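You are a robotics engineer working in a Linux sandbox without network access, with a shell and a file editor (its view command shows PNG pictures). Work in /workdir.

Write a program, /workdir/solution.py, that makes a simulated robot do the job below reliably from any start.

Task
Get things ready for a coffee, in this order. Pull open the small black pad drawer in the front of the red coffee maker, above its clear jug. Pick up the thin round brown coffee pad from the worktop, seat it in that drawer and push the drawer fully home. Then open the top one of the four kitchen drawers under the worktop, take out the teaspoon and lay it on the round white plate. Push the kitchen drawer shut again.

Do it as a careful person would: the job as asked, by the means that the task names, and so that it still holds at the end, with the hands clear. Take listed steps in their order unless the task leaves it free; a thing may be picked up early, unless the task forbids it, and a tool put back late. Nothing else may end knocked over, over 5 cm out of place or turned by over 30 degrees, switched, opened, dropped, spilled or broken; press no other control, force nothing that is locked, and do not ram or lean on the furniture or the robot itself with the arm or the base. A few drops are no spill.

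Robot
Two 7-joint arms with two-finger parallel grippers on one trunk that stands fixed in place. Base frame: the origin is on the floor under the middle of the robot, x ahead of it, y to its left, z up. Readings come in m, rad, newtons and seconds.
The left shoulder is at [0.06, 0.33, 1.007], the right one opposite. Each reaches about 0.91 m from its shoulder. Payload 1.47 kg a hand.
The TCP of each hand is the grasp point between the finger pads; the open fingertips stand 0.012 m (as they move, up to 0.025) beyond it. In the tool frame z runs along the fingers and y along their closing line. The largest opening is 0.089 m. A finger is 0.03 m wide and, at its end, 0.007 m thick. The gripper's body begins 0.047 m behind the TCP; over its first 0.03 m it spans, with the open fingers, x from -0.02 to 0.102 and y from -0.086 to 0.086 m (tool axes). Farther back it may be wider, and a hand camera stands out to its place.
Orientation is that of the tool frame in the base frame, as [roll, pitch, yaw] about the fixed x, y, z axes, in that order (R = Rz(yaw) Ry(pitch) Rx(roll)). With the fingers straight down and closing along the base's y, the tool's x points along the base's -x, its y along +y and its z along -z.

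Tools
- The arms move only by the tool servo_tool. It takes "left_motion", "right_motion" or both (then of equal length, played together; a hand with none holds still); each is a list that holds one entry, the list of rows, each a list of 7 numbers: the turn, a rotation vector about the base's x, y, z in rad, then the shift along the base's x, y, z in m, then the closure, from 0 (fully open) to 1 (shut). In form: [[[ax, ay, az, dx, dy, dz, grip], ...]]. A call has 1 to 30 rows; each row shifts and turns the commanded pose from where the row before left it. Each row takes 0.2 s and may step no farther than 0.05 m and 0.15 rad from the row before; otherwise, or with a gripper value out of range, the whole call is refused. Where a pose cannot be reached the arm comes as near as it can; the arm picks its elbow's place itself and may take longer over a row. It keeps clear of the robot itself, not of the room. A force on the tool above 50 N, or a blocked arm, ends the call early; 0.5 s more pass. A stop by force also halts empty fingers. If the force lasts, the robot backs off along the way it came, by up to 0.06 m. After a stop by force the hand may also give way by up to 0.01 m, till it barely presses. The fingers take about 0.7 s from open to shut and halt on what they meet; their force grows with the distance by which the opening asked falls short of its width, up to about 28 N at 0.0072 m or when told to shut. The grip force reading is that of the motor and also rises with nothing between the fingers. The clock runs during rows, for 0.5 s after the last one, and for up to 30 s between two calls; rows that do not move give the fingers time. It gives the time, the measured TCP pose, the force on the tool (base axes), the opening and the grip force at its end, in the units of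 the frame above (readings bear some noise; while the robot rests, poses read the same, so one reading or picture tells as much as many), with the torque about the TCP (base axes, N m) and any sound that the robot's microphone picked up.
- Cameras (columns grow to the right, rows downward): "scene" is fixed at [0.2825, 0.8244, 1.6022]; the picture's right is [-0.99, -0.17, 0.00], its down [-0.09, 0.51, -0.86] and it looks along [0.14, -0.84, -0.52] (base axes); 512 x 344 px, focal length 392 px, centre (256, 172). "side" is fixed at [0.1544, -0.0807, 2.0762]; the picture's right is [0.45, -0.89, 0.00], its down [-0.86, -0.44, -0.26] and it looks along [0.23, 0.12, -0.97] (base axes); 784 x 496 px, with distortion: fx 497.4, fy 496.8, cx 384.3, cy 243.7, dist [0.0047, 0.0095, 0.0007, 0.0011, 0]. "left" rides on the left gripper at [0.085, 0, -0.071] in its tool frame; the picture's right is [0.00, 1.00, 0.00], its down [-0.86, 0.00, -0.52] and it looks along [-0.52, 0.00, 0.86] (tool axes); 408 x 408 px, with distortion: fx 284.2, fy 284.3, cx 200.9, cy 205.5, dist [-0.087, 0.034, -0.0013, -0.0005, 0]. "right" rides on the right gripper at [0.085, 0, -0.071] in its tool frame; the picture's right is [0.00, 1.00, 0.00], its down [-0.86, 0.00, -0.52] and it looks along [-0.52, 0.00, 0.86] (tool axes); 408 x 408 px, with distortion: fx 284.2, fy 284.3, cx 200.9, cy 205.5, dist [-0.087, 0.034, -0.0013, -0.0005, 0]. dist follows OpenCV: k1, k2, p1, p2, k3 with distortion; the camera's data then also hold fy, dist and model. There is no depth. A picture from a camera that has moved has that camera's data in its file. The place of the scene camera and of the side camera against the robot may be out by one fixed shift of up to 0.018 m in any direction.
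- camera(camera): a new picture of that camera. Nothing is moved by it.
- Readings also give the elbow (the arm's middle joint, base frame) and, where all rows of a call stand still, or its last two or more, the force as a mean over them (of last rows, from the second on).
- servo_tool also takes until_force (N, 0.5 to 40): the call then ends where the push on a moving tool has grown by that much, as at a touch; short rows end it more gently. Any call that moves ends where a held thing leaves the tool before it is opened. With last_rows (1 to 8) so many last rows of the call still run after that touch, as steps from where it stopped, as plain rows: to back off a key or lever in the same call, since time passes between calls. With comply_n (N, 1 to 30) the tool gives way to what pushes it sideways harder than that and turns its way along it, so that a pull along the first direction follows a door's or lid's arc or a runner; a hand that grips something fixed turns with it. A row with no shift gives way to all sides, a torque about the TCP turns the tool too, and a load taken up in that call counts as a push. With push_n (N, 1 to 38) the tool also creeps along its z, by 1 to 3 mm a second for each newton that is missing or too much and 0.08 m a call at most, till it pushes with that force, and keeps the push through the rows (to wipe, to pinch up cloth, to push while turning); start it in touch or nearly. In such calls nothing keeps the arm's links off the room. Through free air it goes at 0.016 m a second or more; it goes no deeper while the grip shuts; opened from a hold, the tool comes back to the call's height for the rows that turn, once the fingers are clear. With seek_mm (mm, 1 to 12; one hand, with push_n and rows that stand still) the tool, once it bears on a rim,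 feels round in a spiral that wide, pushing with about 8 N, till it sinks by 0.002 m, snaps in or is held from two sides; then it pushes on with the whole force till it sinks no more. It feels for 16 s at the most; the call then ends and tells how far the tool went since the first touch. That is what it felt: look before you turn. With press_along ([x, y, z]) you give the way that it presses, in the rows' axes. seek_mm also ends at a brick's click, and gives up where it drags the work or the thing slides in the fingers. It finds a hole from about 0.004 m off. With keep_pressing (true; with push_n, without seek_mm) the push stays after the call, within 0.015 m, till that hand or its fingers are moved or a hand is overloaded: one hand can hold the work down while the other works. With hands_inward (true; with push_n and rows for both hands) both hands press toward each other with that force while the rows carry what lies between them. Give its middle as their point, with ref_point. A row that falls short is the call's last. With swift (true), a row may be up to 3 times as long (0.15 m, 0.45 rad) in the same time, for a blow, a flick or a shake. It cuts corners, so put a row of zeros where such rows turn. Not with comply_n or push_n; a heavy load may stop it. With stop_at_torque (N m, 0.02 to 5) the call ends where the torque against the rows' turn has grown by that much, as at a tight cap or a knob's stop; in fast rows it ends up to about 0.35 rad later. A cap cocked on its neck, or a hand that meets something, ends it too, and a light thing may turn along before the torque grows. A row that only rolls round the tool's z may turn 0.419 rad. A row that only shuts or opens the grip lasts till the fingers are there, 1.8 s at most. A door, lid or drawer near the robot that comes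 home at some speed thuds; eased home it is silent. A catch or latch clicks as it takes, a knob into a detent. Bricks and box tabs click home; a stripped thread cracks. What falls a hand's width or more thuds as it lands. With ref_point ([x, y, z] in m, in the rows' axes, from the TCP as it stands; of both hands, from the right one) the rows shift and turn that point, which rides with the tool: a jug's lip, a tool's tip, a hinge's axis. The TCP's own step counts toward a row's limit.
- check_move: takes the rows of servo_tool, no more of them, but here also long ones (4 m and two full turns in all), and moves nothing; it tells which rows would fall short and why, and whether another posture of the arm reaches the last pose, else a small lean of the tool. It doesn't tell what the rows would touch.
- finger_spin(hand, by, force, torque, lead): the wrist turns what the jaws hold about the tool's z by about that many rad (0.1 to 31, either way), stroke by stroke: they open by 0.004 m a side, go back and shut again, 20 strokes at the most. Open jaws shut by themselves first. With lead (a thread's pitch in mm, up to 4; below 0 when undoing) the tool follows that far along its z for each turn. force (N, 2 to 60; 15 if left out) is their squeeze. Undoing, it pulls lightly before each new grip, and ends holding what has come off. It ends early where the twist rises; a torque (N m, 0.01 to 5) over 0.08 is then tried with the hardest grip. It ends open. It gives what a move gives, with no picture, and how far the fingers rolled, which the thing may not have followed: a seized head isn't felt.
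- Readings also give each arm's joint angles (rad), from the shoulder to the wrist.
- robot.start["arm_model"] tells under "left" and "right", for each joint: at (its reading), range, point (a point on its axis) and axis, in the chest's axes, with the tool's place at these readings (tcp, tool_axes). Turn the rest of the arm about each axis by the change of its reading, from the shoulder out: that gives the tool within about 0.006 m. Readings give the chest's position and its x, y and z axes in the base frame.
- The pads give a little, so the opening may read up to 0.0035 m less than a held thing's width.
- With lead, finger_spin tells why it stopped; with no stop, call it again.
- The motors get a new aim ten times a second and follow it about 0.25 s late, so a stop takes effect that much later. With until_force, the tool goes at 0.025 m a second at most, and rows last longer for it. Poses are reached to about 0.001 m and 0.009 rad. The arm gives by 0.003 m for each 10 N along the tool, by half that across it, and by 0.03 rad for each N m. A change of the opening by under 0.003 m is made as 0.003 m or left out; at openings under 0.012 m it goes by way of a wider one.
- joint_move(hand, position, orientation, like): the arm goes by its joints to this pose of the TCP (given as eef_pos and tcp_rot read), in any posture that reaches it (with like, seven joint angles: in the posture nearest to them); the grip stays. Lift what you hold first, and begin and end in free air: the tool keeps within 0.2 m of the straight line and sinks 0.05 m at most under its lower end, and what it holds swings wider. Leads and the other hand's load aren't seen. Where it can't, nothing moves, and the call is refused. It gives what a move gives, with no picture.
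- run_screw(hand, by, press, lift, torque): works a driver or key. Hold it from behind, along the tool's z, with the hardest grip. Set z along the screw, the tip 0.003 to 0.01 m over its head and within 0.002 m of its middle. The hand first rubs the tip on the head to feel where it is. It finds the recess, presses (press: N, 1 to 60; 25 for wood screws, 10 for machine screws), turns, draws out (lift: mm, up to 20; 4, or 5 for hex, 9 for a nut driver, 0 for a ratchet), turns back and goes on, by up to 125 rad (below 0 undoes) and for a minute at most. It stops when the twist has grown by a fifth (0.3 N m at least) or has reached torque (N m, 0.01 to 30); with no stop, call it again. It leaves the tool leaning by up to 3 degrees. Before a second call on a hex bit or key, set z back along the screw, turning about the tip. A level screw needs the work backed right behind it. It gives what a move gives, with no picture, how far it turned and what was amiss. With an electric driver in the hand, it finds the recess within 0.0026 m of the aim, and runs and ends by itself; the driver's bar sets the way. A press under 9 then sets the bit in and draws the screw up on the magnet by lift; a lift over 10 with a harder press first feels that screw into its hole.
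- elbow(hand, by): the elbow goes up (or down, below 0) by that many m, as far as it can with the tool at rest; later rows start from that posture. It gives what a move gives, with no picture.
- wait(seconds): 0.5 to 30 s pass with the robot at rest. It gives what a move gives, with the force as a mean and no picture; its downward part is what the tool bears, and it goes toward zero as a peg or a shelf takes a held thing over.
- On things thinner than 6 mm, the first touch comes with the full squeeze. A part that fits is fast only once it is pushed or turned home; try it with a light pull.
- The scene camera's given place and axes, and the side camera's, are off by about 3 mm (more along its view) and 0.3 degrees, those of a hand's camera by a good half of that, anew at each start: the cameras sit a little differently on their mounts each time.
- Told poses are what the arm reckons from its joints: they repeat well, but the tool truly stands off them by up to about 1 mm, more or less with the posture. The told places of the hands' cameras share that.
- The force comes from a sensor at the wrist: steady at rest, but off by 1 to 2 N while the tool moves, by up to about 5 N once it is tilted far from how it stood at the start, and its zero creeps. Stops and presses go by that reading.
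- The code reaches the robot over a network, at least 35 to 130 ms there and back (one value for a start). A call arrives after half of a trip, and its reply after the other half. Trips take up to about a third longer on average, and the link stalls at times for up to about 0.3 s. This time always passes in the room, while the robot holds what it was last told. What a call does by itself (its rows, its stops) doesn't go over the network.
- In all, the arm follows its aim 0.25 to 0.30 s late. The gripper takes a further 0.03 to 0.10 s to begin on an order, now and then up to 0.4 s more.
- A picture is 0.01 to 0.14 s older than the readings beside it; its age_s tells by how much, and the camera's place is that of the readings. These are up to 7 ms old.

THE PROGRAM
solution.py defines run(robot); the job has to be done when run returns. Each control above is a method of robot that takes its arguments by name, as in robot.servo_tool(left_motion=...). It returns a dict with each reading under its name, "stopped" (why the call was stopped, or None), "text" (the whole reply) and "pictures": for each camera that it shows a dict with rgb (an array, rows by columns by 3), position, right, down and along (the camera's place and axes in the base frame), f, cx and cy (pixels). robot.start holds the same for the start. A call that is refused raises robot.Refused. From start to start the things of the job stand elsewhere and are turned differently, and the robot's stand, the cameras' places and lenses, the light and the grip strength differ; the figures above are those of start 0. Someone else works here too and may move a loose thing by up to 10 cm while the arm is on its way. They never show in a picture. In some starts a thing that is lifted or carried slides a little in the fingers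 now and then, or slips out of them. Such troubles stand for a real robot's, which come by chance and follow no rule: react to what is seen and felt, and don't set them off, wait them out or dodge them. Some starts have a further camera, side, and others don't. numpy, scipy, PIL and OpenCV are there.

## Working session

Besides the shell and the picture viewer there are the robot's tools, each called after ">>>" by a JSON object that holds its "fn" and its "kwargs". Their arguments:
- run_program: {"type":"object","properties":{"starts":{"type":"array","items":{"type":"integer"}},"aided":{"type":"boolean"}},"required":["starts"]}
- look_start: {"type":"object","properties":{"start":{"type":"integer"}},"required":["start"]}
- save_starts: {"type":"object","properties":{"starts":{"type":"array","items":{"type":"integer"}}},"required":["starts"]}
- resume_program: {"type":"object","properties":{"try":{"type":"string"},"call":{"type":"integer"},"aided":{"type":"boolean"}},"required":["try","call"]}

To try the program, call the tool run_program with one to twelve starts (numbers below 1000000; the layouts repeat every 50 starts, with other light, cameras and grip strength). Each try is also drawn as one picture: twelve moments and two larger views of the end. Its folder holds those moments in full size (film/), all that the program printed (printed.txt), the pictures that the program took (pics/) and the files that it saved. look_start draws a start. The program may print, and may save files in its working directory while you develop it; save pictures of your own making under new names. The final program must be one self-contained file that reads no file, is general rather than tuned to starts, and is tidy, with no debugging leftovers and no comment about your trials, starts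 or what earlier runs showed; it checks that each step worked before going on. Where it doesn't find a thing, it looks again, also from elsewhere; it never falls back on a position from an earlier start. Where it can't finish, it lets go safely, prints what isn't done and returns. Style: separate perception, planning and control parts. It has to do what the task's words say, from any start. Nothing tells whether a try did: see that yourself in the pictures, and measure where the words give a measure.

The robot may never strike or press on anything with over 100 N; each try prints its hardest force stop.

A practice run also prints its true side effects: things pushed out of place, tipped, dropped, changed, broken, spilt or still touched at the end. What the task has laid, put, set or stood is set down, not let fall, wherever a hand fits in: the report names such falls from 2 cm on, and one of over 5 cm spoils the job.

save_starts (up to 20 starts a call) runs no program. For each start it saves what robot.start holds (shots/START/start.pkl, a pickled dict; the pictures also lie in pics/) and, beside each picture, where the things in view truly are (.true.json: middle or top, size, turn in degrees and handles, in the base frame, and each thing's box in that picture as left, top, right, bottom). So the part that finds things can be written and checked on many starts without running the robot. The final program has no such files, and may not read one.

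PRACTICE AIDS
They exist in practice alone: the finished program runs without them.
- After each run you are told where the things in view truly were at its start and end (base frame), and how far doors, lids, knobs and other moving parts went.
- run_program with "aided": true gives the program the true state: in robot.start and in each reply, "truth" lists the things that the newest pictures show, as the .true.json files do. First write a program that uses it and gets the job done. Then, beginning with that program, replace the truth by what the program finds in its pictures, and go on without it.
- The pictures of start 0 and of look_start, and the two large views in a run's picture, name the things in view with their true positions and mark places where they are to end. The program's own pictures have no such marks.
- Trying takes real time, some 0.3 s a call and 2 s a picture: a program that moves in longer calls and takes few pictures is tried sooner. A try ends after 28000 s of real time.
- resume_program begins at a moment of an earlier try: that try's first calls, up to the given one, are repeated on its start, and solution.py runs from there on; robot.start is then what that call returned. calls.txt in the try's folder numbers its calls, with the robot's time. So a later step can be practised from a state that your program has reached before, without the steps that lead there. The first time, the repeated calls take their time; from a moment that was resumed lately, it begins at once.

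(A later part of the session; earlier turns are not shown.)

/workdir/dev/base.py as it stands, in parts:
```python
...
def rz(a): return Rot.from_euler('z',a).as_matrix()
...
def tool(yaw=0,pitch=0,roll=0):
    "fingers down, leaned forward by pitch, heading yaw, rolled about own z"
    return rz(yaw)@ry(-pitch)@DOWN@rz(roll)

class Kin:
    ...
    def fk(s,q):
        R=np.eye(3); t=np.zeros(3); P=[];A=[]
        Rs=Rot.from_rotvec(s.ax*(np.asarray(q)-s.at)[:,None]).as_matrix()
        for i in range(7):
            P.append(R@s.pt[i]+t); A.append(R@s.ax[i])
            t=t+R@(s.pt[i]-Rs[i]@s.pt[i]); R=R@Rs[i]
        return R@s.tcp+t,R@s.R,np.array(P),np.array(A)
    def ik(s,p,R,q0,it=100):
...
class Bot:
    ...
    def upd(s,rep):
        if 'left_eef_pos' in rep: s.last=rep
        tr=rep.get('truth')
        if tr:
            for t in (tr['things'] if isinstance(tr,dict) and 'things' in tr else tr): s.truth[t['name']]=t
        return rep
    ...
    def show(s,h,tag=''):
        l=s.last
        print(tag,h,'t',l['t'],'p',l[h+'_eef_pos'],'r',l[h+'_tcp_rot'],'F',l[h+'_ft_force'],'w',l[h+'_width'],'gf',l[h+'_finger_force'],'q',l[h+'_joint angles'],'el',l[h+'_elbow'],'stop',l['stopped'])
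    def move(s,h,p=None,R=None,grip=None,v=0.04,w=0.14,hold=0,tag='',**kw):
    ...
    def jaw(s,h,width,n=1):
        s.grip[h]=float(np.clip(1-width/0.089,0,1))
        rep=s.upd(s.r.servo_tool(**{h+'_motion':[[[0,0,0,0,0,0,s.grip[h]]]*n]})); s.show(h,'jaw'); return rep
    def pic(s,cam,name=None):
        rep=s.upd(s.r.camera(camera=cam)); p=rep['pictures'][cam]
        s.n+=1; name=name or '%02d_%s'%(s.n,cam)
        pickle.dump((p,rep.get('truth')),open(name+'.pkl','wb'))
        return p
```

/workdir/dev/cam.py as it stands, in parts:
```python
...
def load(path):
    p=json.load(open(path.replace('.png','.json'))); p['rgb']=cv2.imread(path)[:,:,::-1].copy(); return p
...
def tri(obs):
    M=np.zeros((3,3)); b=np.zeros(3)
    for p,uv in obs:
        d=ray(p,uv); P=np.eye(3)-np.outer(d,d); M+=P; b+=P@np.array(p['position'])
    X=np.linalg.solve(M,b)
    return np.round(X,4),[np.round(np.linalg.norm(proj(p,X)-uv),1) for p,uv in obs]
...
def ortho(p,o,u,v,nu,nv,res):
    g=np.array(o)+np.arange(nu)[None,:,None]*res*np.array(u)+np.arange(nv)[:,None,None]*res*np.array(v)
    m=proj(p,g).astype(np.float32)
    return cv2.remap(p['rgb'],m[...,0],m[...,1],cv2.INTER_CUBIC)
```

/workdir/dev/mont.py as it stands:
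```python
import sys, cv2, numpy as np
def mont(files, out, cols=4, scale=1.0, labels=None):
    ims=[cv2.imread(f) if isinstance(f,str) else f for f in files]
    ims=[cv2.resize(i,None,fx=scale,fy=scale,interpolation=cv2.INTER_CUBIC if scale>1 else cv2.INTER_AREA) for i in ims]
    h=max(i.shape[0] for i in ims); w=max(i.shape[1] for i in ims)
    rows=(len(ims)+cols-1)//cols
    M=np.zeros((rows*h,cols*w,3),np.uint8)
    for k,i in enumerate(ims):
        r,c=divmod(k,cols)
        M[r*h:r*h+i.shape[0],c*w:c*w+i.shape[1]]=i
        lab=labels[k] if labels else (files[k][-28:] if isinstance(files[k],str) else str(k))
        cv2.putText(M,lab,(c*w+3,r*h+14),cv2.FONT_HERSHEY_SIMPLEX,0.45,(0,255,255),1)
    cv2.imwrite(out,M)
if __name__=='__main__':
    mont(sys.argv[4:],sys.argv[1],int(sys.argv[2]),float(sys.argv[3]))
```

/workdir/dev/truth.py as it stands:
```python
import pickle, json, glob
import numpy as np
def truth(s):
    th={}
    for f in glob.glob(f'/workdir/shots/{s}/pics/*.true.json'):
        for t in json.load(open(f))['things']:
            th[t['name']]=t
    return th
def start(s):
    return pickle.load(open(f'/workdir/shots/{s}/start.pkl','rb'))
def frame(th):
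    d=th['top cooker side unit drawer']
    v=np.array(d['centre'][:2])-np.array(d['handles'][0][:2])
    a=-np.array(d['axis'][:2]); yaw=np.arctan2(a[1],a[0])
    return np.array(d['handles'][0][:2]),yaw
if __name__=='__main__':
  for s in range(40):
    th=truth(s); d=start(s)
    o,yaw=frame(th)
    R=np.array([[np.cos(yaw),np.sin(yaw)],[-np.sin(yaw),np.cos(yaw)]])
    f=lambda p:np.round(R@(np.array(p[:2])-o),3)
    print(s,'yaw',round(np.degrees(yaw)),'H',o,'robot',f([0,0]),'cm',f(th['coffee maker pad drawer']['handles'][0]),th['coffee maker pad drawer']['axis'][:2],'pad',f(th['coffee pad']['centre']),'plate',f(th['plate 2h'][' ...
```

View /workdir/view/m1.png

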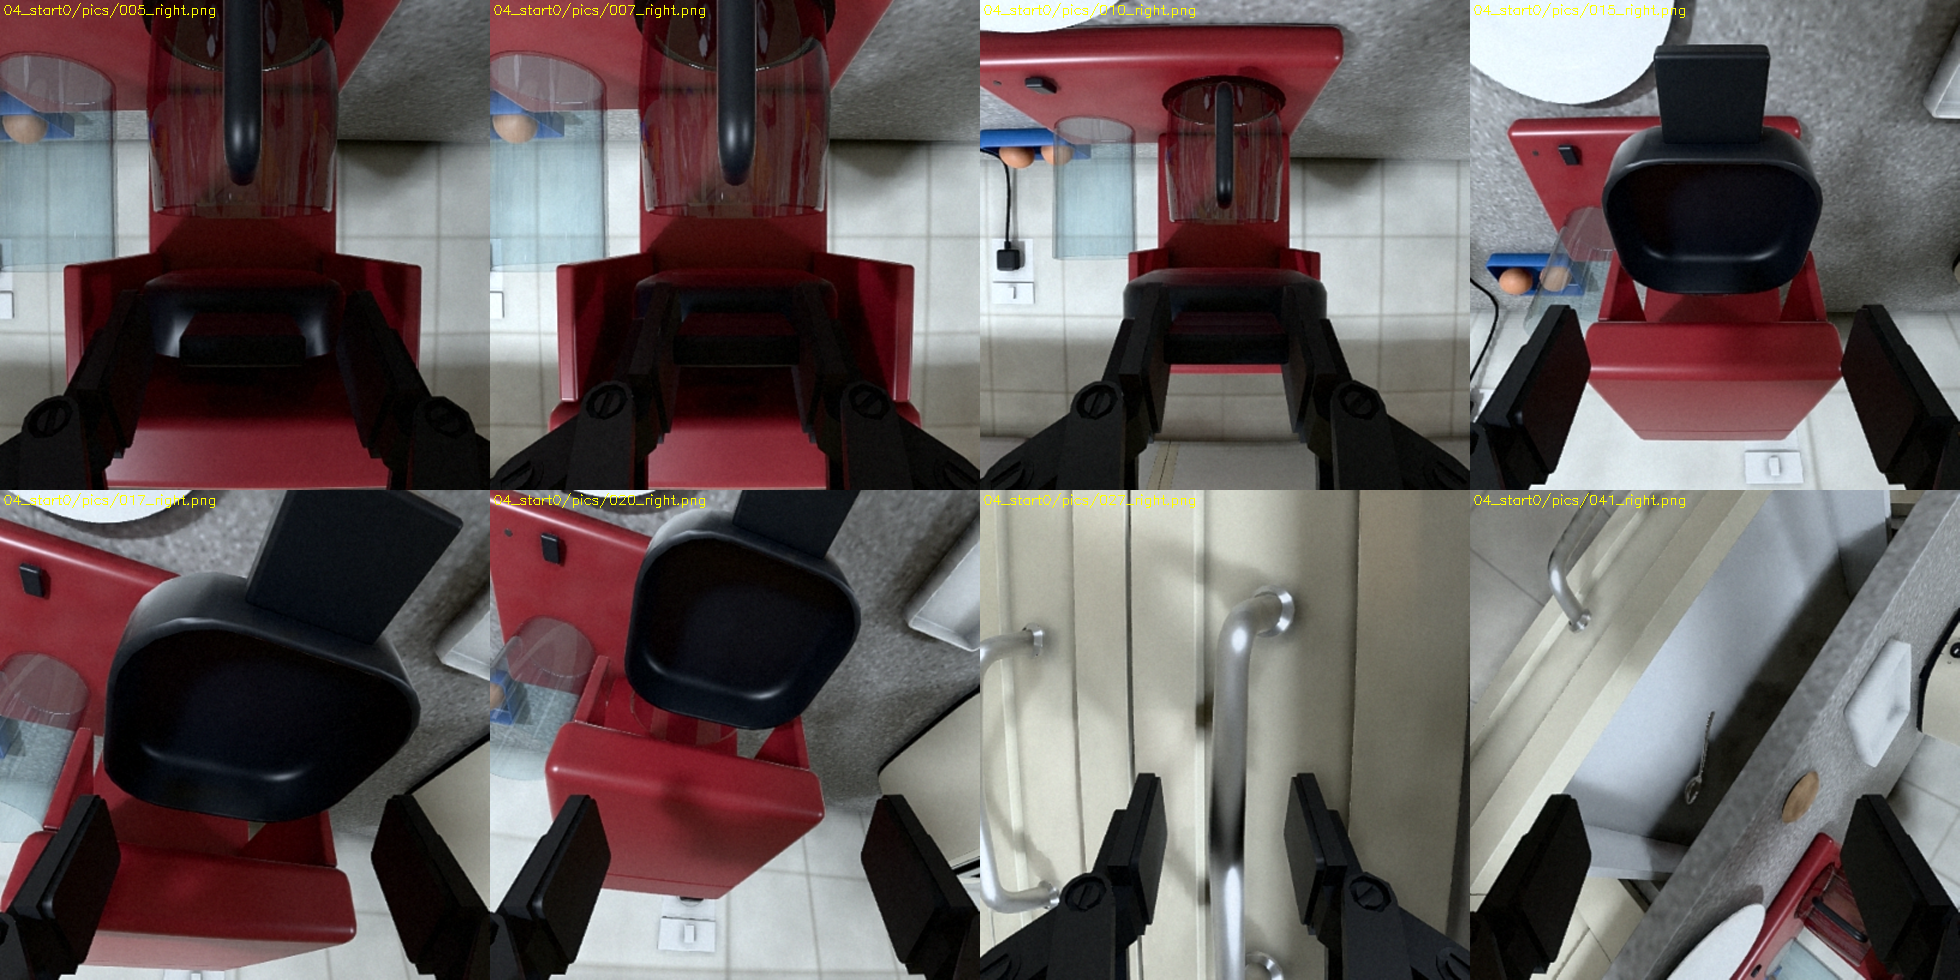

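View /workdir/view/m2.png

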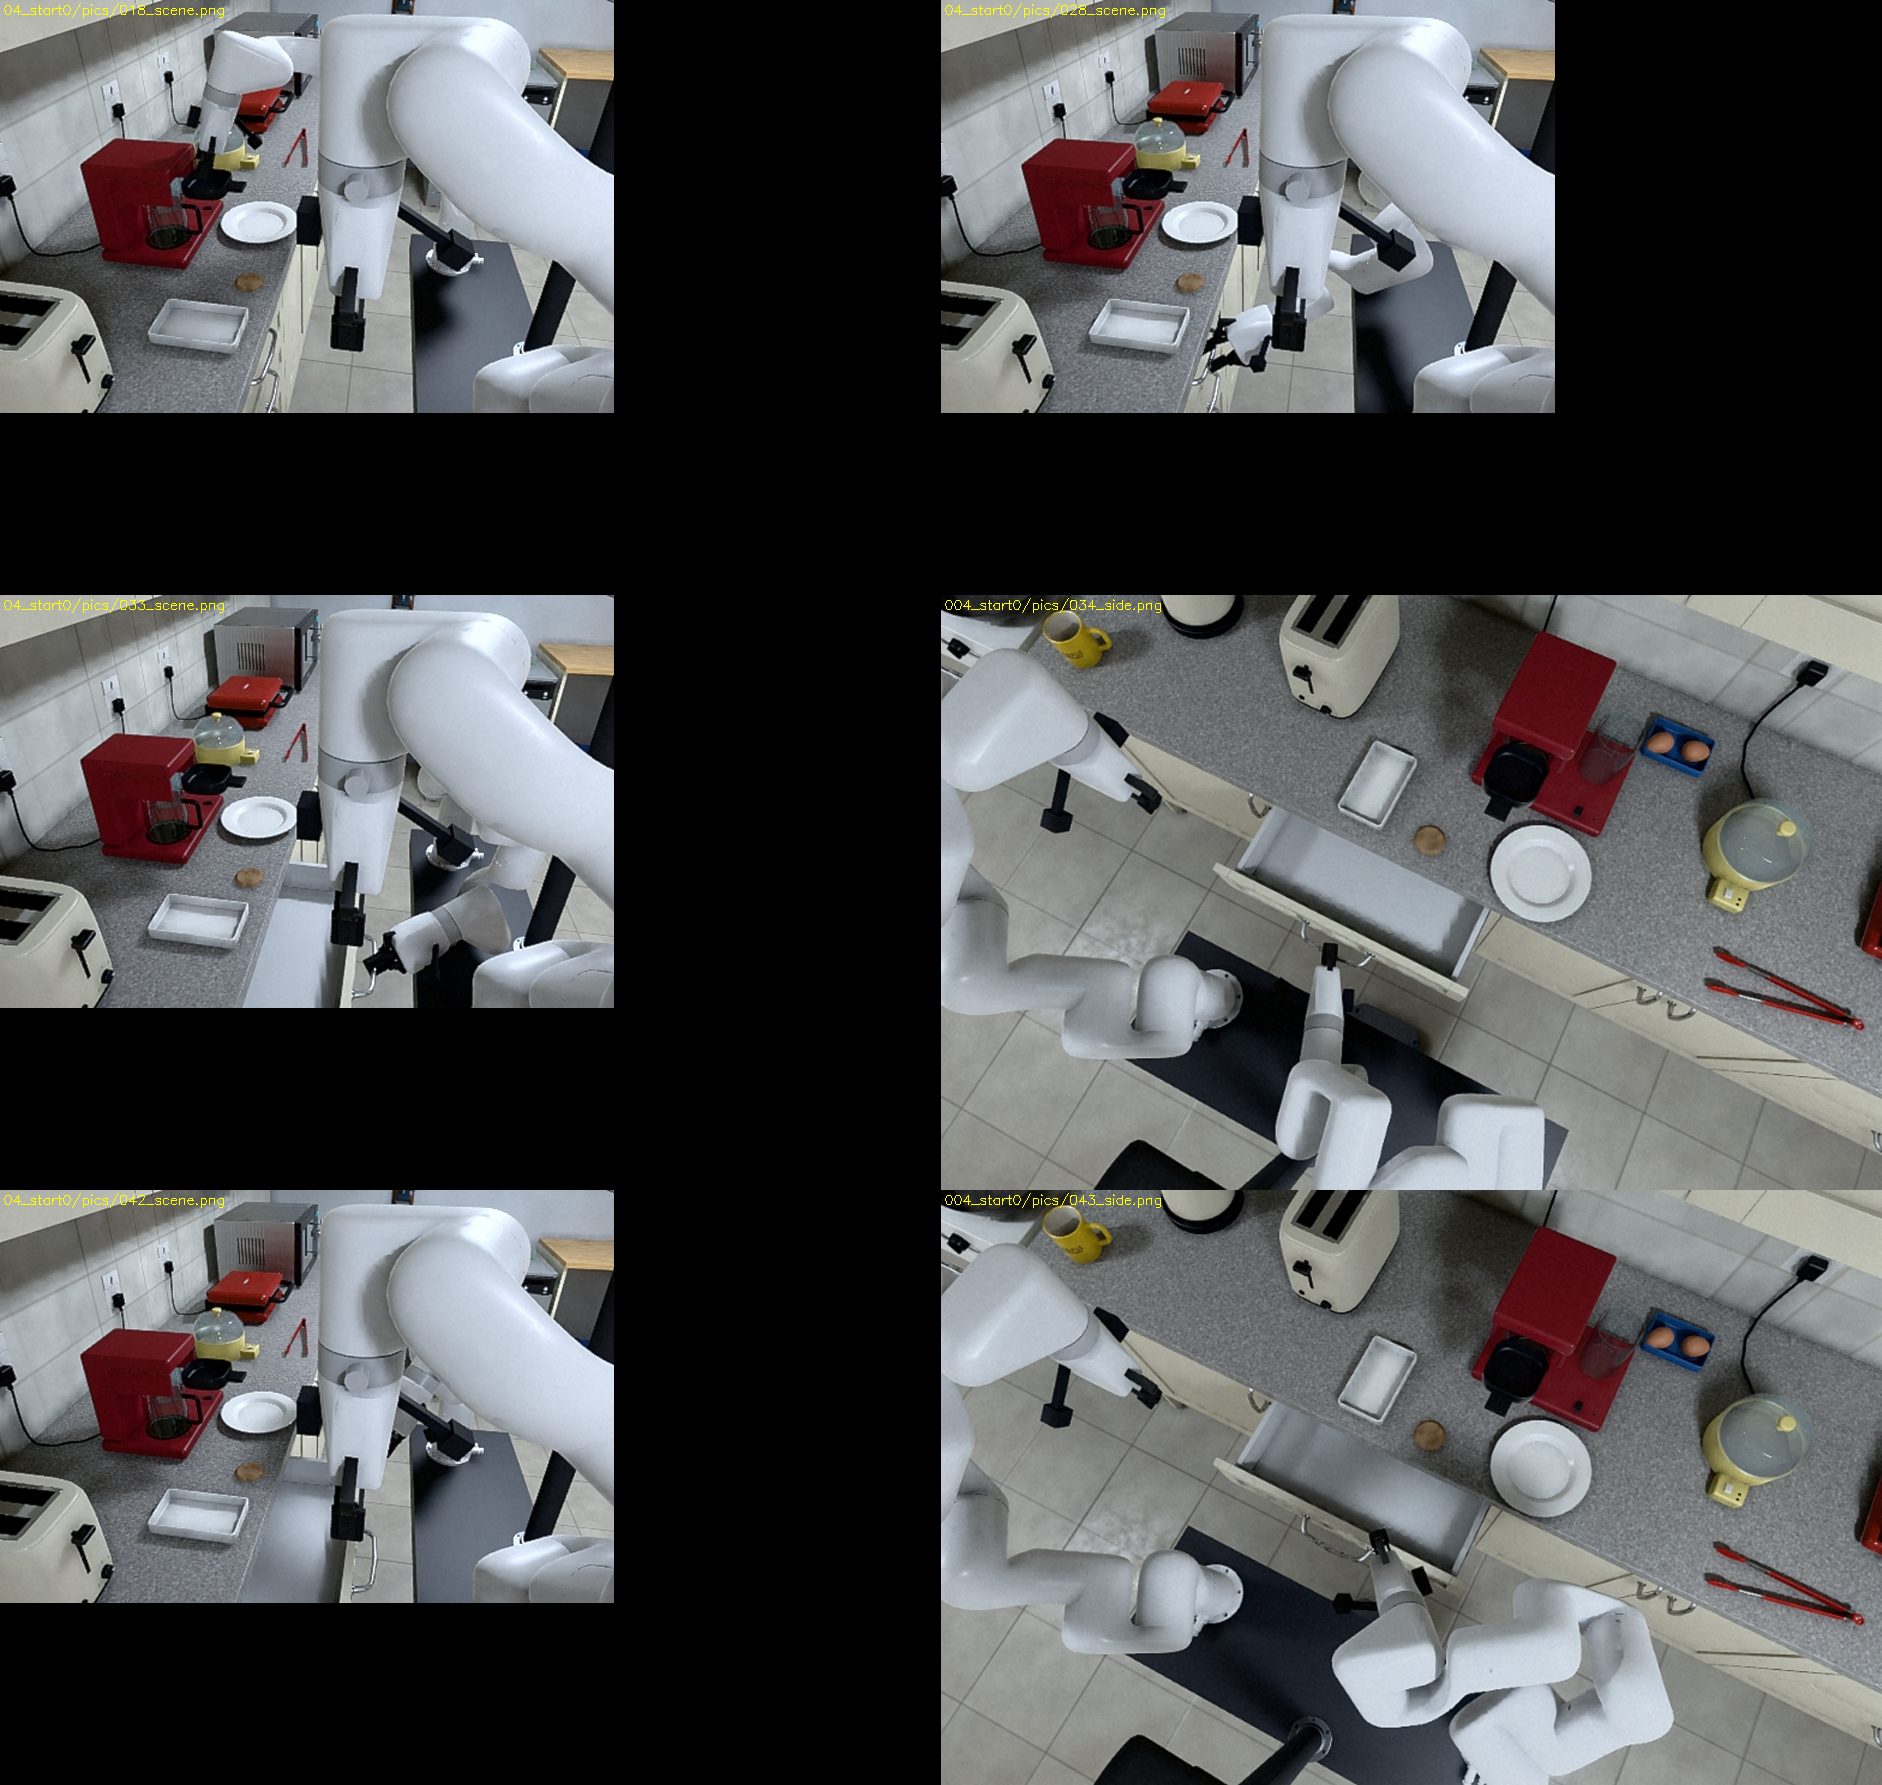

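```bash
cd /workdir; cat > /tmp/t.py <<'EOF'
import sys,re; sys.path.insert(0,'/workdir/dev')
from base import *
from truth import start
np.set_printoptions(precision=3,suppress=True,linewidth=200)
st=start(0)
for run in ['003_start0','004_start0']:
  for hand in ['right','left']:
    k=Kin(st,hand); qs=[st[hand+'_joint angles']]
    for l in open(f'/workdir/runs/{run}/printed.txt'):
        m=re.search(hand+r' t .* q (\[.*?\])',l)
        if m: qs.append(eval(m.group(1)))
    for a,b in zip(qs,qs[1:]):
        p0,R0,_,_=k.fk(a); p1,R1,_,_=k.fk(b); rv=Rot.from_matrix(R1@R0.T).as_rotvec(); q=np.array(a)
        for t in np.linspace(0,1,30)[1:]:
            q,e=k.ik(p0+t*(p1-p0),Rot.from_rotvec(rv*t).as_matrix()@R0,q)
        print(hand,np.array(b),q-b,round(e,4))
from cam import *
P='/workdir/runs/004_start0/pics/'
a=load(P+'043_side.png'); b=load(P+'000_left.png'); c=load(P+'000_right.png'); s=load(P+'000_scene.png')
print(tri([(a,(205,280)),(b,(376,18))]))
print(tri([(a,(523,447)),(c,(30,15)),(s,(342,196))]))
EOF
python3 /tmp/t.py
```

```text
right [ 0.628 -0.293  0.145  1.834 -0.403  1.175 -2.292] [ 0.004  0.    -0.003 -0.    -0.001  0.     0.001] 0.0
right [ 0.515 -0.061  0.079  1.948 -0.675  0.679 -2.131] [ 0.006 -0.    -0.006  0.    -0.     0.     0.   ] 0.0001
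right [ 0.475  0.122  0.047  1.817 -0.684  0.593 -2.168] [ 0.003 -0.    -0.003  0.     0.001 -0.    -0.   ] 0.0
right [ 0.433  0.866  0.113  0.393 -0.117  1.843 -2.676] [-0.008 -0.032  0.015  0.059 -0.009 -0.027  0.005] 0.0002
right [-0.534  1.258  2.032  1.358 -1.356  1.721 -3.058] [ 3.138  0.771 -1.773 -1.38  -0.704 -0.487  0.034] 1.4158
right [-0.901  0.923  2.272  1.372 -0.901  2.25  -2.185] [ 0.006  0.005  0.004 -0.001 -0.005  0.005  0.004] 0.0001
left [ 0.86  -0.637 -0.342  1.693 -0.225  2.049 -2.665] [ 0.007 -0.001 -0.003 -0.    -0.002  0.001  0.004] 0.0
left [ 0.942 -0.227 -0.435  2.171 -0.103  1.182 -2.583] [ 0.012 -0.002 -0.011  0.001 -0.003  0.     0.003] 0.0002
left [ 0.768 -0.178 -0.279  2.714 -0.637  0.351 -2.084] [ 0.015 -0.001 -0.015 -0.001 -0.006  0.002  0.004] 0.0
right [ 0.428  0.002  0.11   1.962 -1.183  0.499 -1.714] [ 0.012 -0.    -0.012  0.     0.    -0.    -0.   ] 0.0
right [ 0.396  0.218  0.079  1.77  -1.248  0.442 -1.691] [ 0.003 -0.    -0.003  0.     0.001 -0.001 -0.   ] 0.0
right [ 0.394  0.218  0.079  1.772 -1.251  0.44  -1.689] [ 0.001 -0.    -0.001 -0.     0.001  0.    -0.   ] 0.0002
right [ 0.457 -0.12   0.136  2.147 -1.299  0.517 -1.546] [ 0.004  0.    -0.004 -0.    -0.001  0.     0.   ] 0.0
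right [ 0.456 -0.12   0.136  2.147 -1.297  0.517 -1.548] [ 0.001  0.    -0.001 -0.    -0.     0.     0.   ] 0.0
right [ 0.503 -0.262  0.161  2.215 -1.148  0.59  -1.658] [ 0.003  0.    -0.003 -0.    -0.001  0.001  0.   ] 0.0
right [ 0.51   0.421  0.019  0.962 -0.18   1.463 -2.625] [-0.002 -0.     0.003  0.    -0.001 -0.     0.001] 0.0
right [ 0.387  0.429  0.093  1.08  -0.08   1.285 -3.016] [ 0.005 -0.    -0.008  0.     0.004 -0.    -0.002] 0.0
right [ 0.414  0.614  0.093  0.595 -0.099  1.585 -3.025] [-0.    -0.     0.     0.    -0.    -0.     0.001] 0.0002
right [ 0.576 -0.457  0.267  2.178 -0.155  1.171 -2.269] [-0.023 -0.003  0.018  0.     0.011 -0.002 -0.009] 0.0
right [-0.438 -0.789  1.669  2.8    0.415 -0.518 -0.703] [-0.003  0.011  0.009 -0.002  0.024 -0.004 -0.025] 0.0
right [-1.105 -1.145  2.171  2.375  0.374 -0.682 -0.464] [ 0.003 -0.003 -0.004  0.001 -0.005  0.001  0.008] 0.0001
right [-1.26  -1.237  2.192  2.189  0.321 -0.66  -0.436] [-0.004  0.005  0.006 -0.001  0.007 -0.002 -0.011] 0.0
right [-1.257 -1.241  2.192  2.187  0.332 -0.66  -0.431] [-0.     0.     0.     0.    -0.    -0.    -0.001] 0.0001
right [-1.124 -1.19   2.251  2.269  0.529 -0.641 -0.564] [ 0.046 -0.051 -0.063  0.015 -0.084  0.027  0.128] 0.0
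right [-1.211 -0.88   2.899  2.22   1.306 -0.984 -1.377] [ 0.81  -0.485 -0.745  0.191 -0.276  0.774  0.783] 0.0
right [-1.21  -0.876  2.896  2.225  1.3   -0.977 -1.395] [-0.001  0.     0.001 -0.    -0.    -0.    -0.   ] 0.0
right [-1.26  -0.815  3.016  2.264  1.342 -1.07  -1.426] [ 0.092 -0.01  -0.089  0.005  0.026  0.061  0.02 ] 0.0
right [-0.794 -0.295  2.576  2.498  1.56  -0.967 -1.798] [-0.429  0.042  0.439 -0.001 -0.05  -0.113 -0.006] 0.0001
right [-0.403  0.805  2.136  2.538  1.627 -1.223 -3.06 ] [-0.006 -0.007  0.003 -0.     0.003  0.007  0.036] 0.0108
right [-0.403  0.803  2.136  2.536  1.627 -1.225 -3.058] [ 0.089  0.111 -0.035  0.001 -0.056 -0.119  0.034] 0.0088
left [ 1.084 -0.84  -0.579  1.59  -0.538  2.227 -2.819] [-0.218  0.095  0.013  0.021  0.093 -0.083 -0.147] 0.0002
(array([0.159, 0.493, 0.686]), [np.float64(0.6), np.float64(0.8)])
(array([ 0.161, -0.467,  0.735]), [np.float64(0.8), np.float64(1.5), np.float64(0.2)])
```

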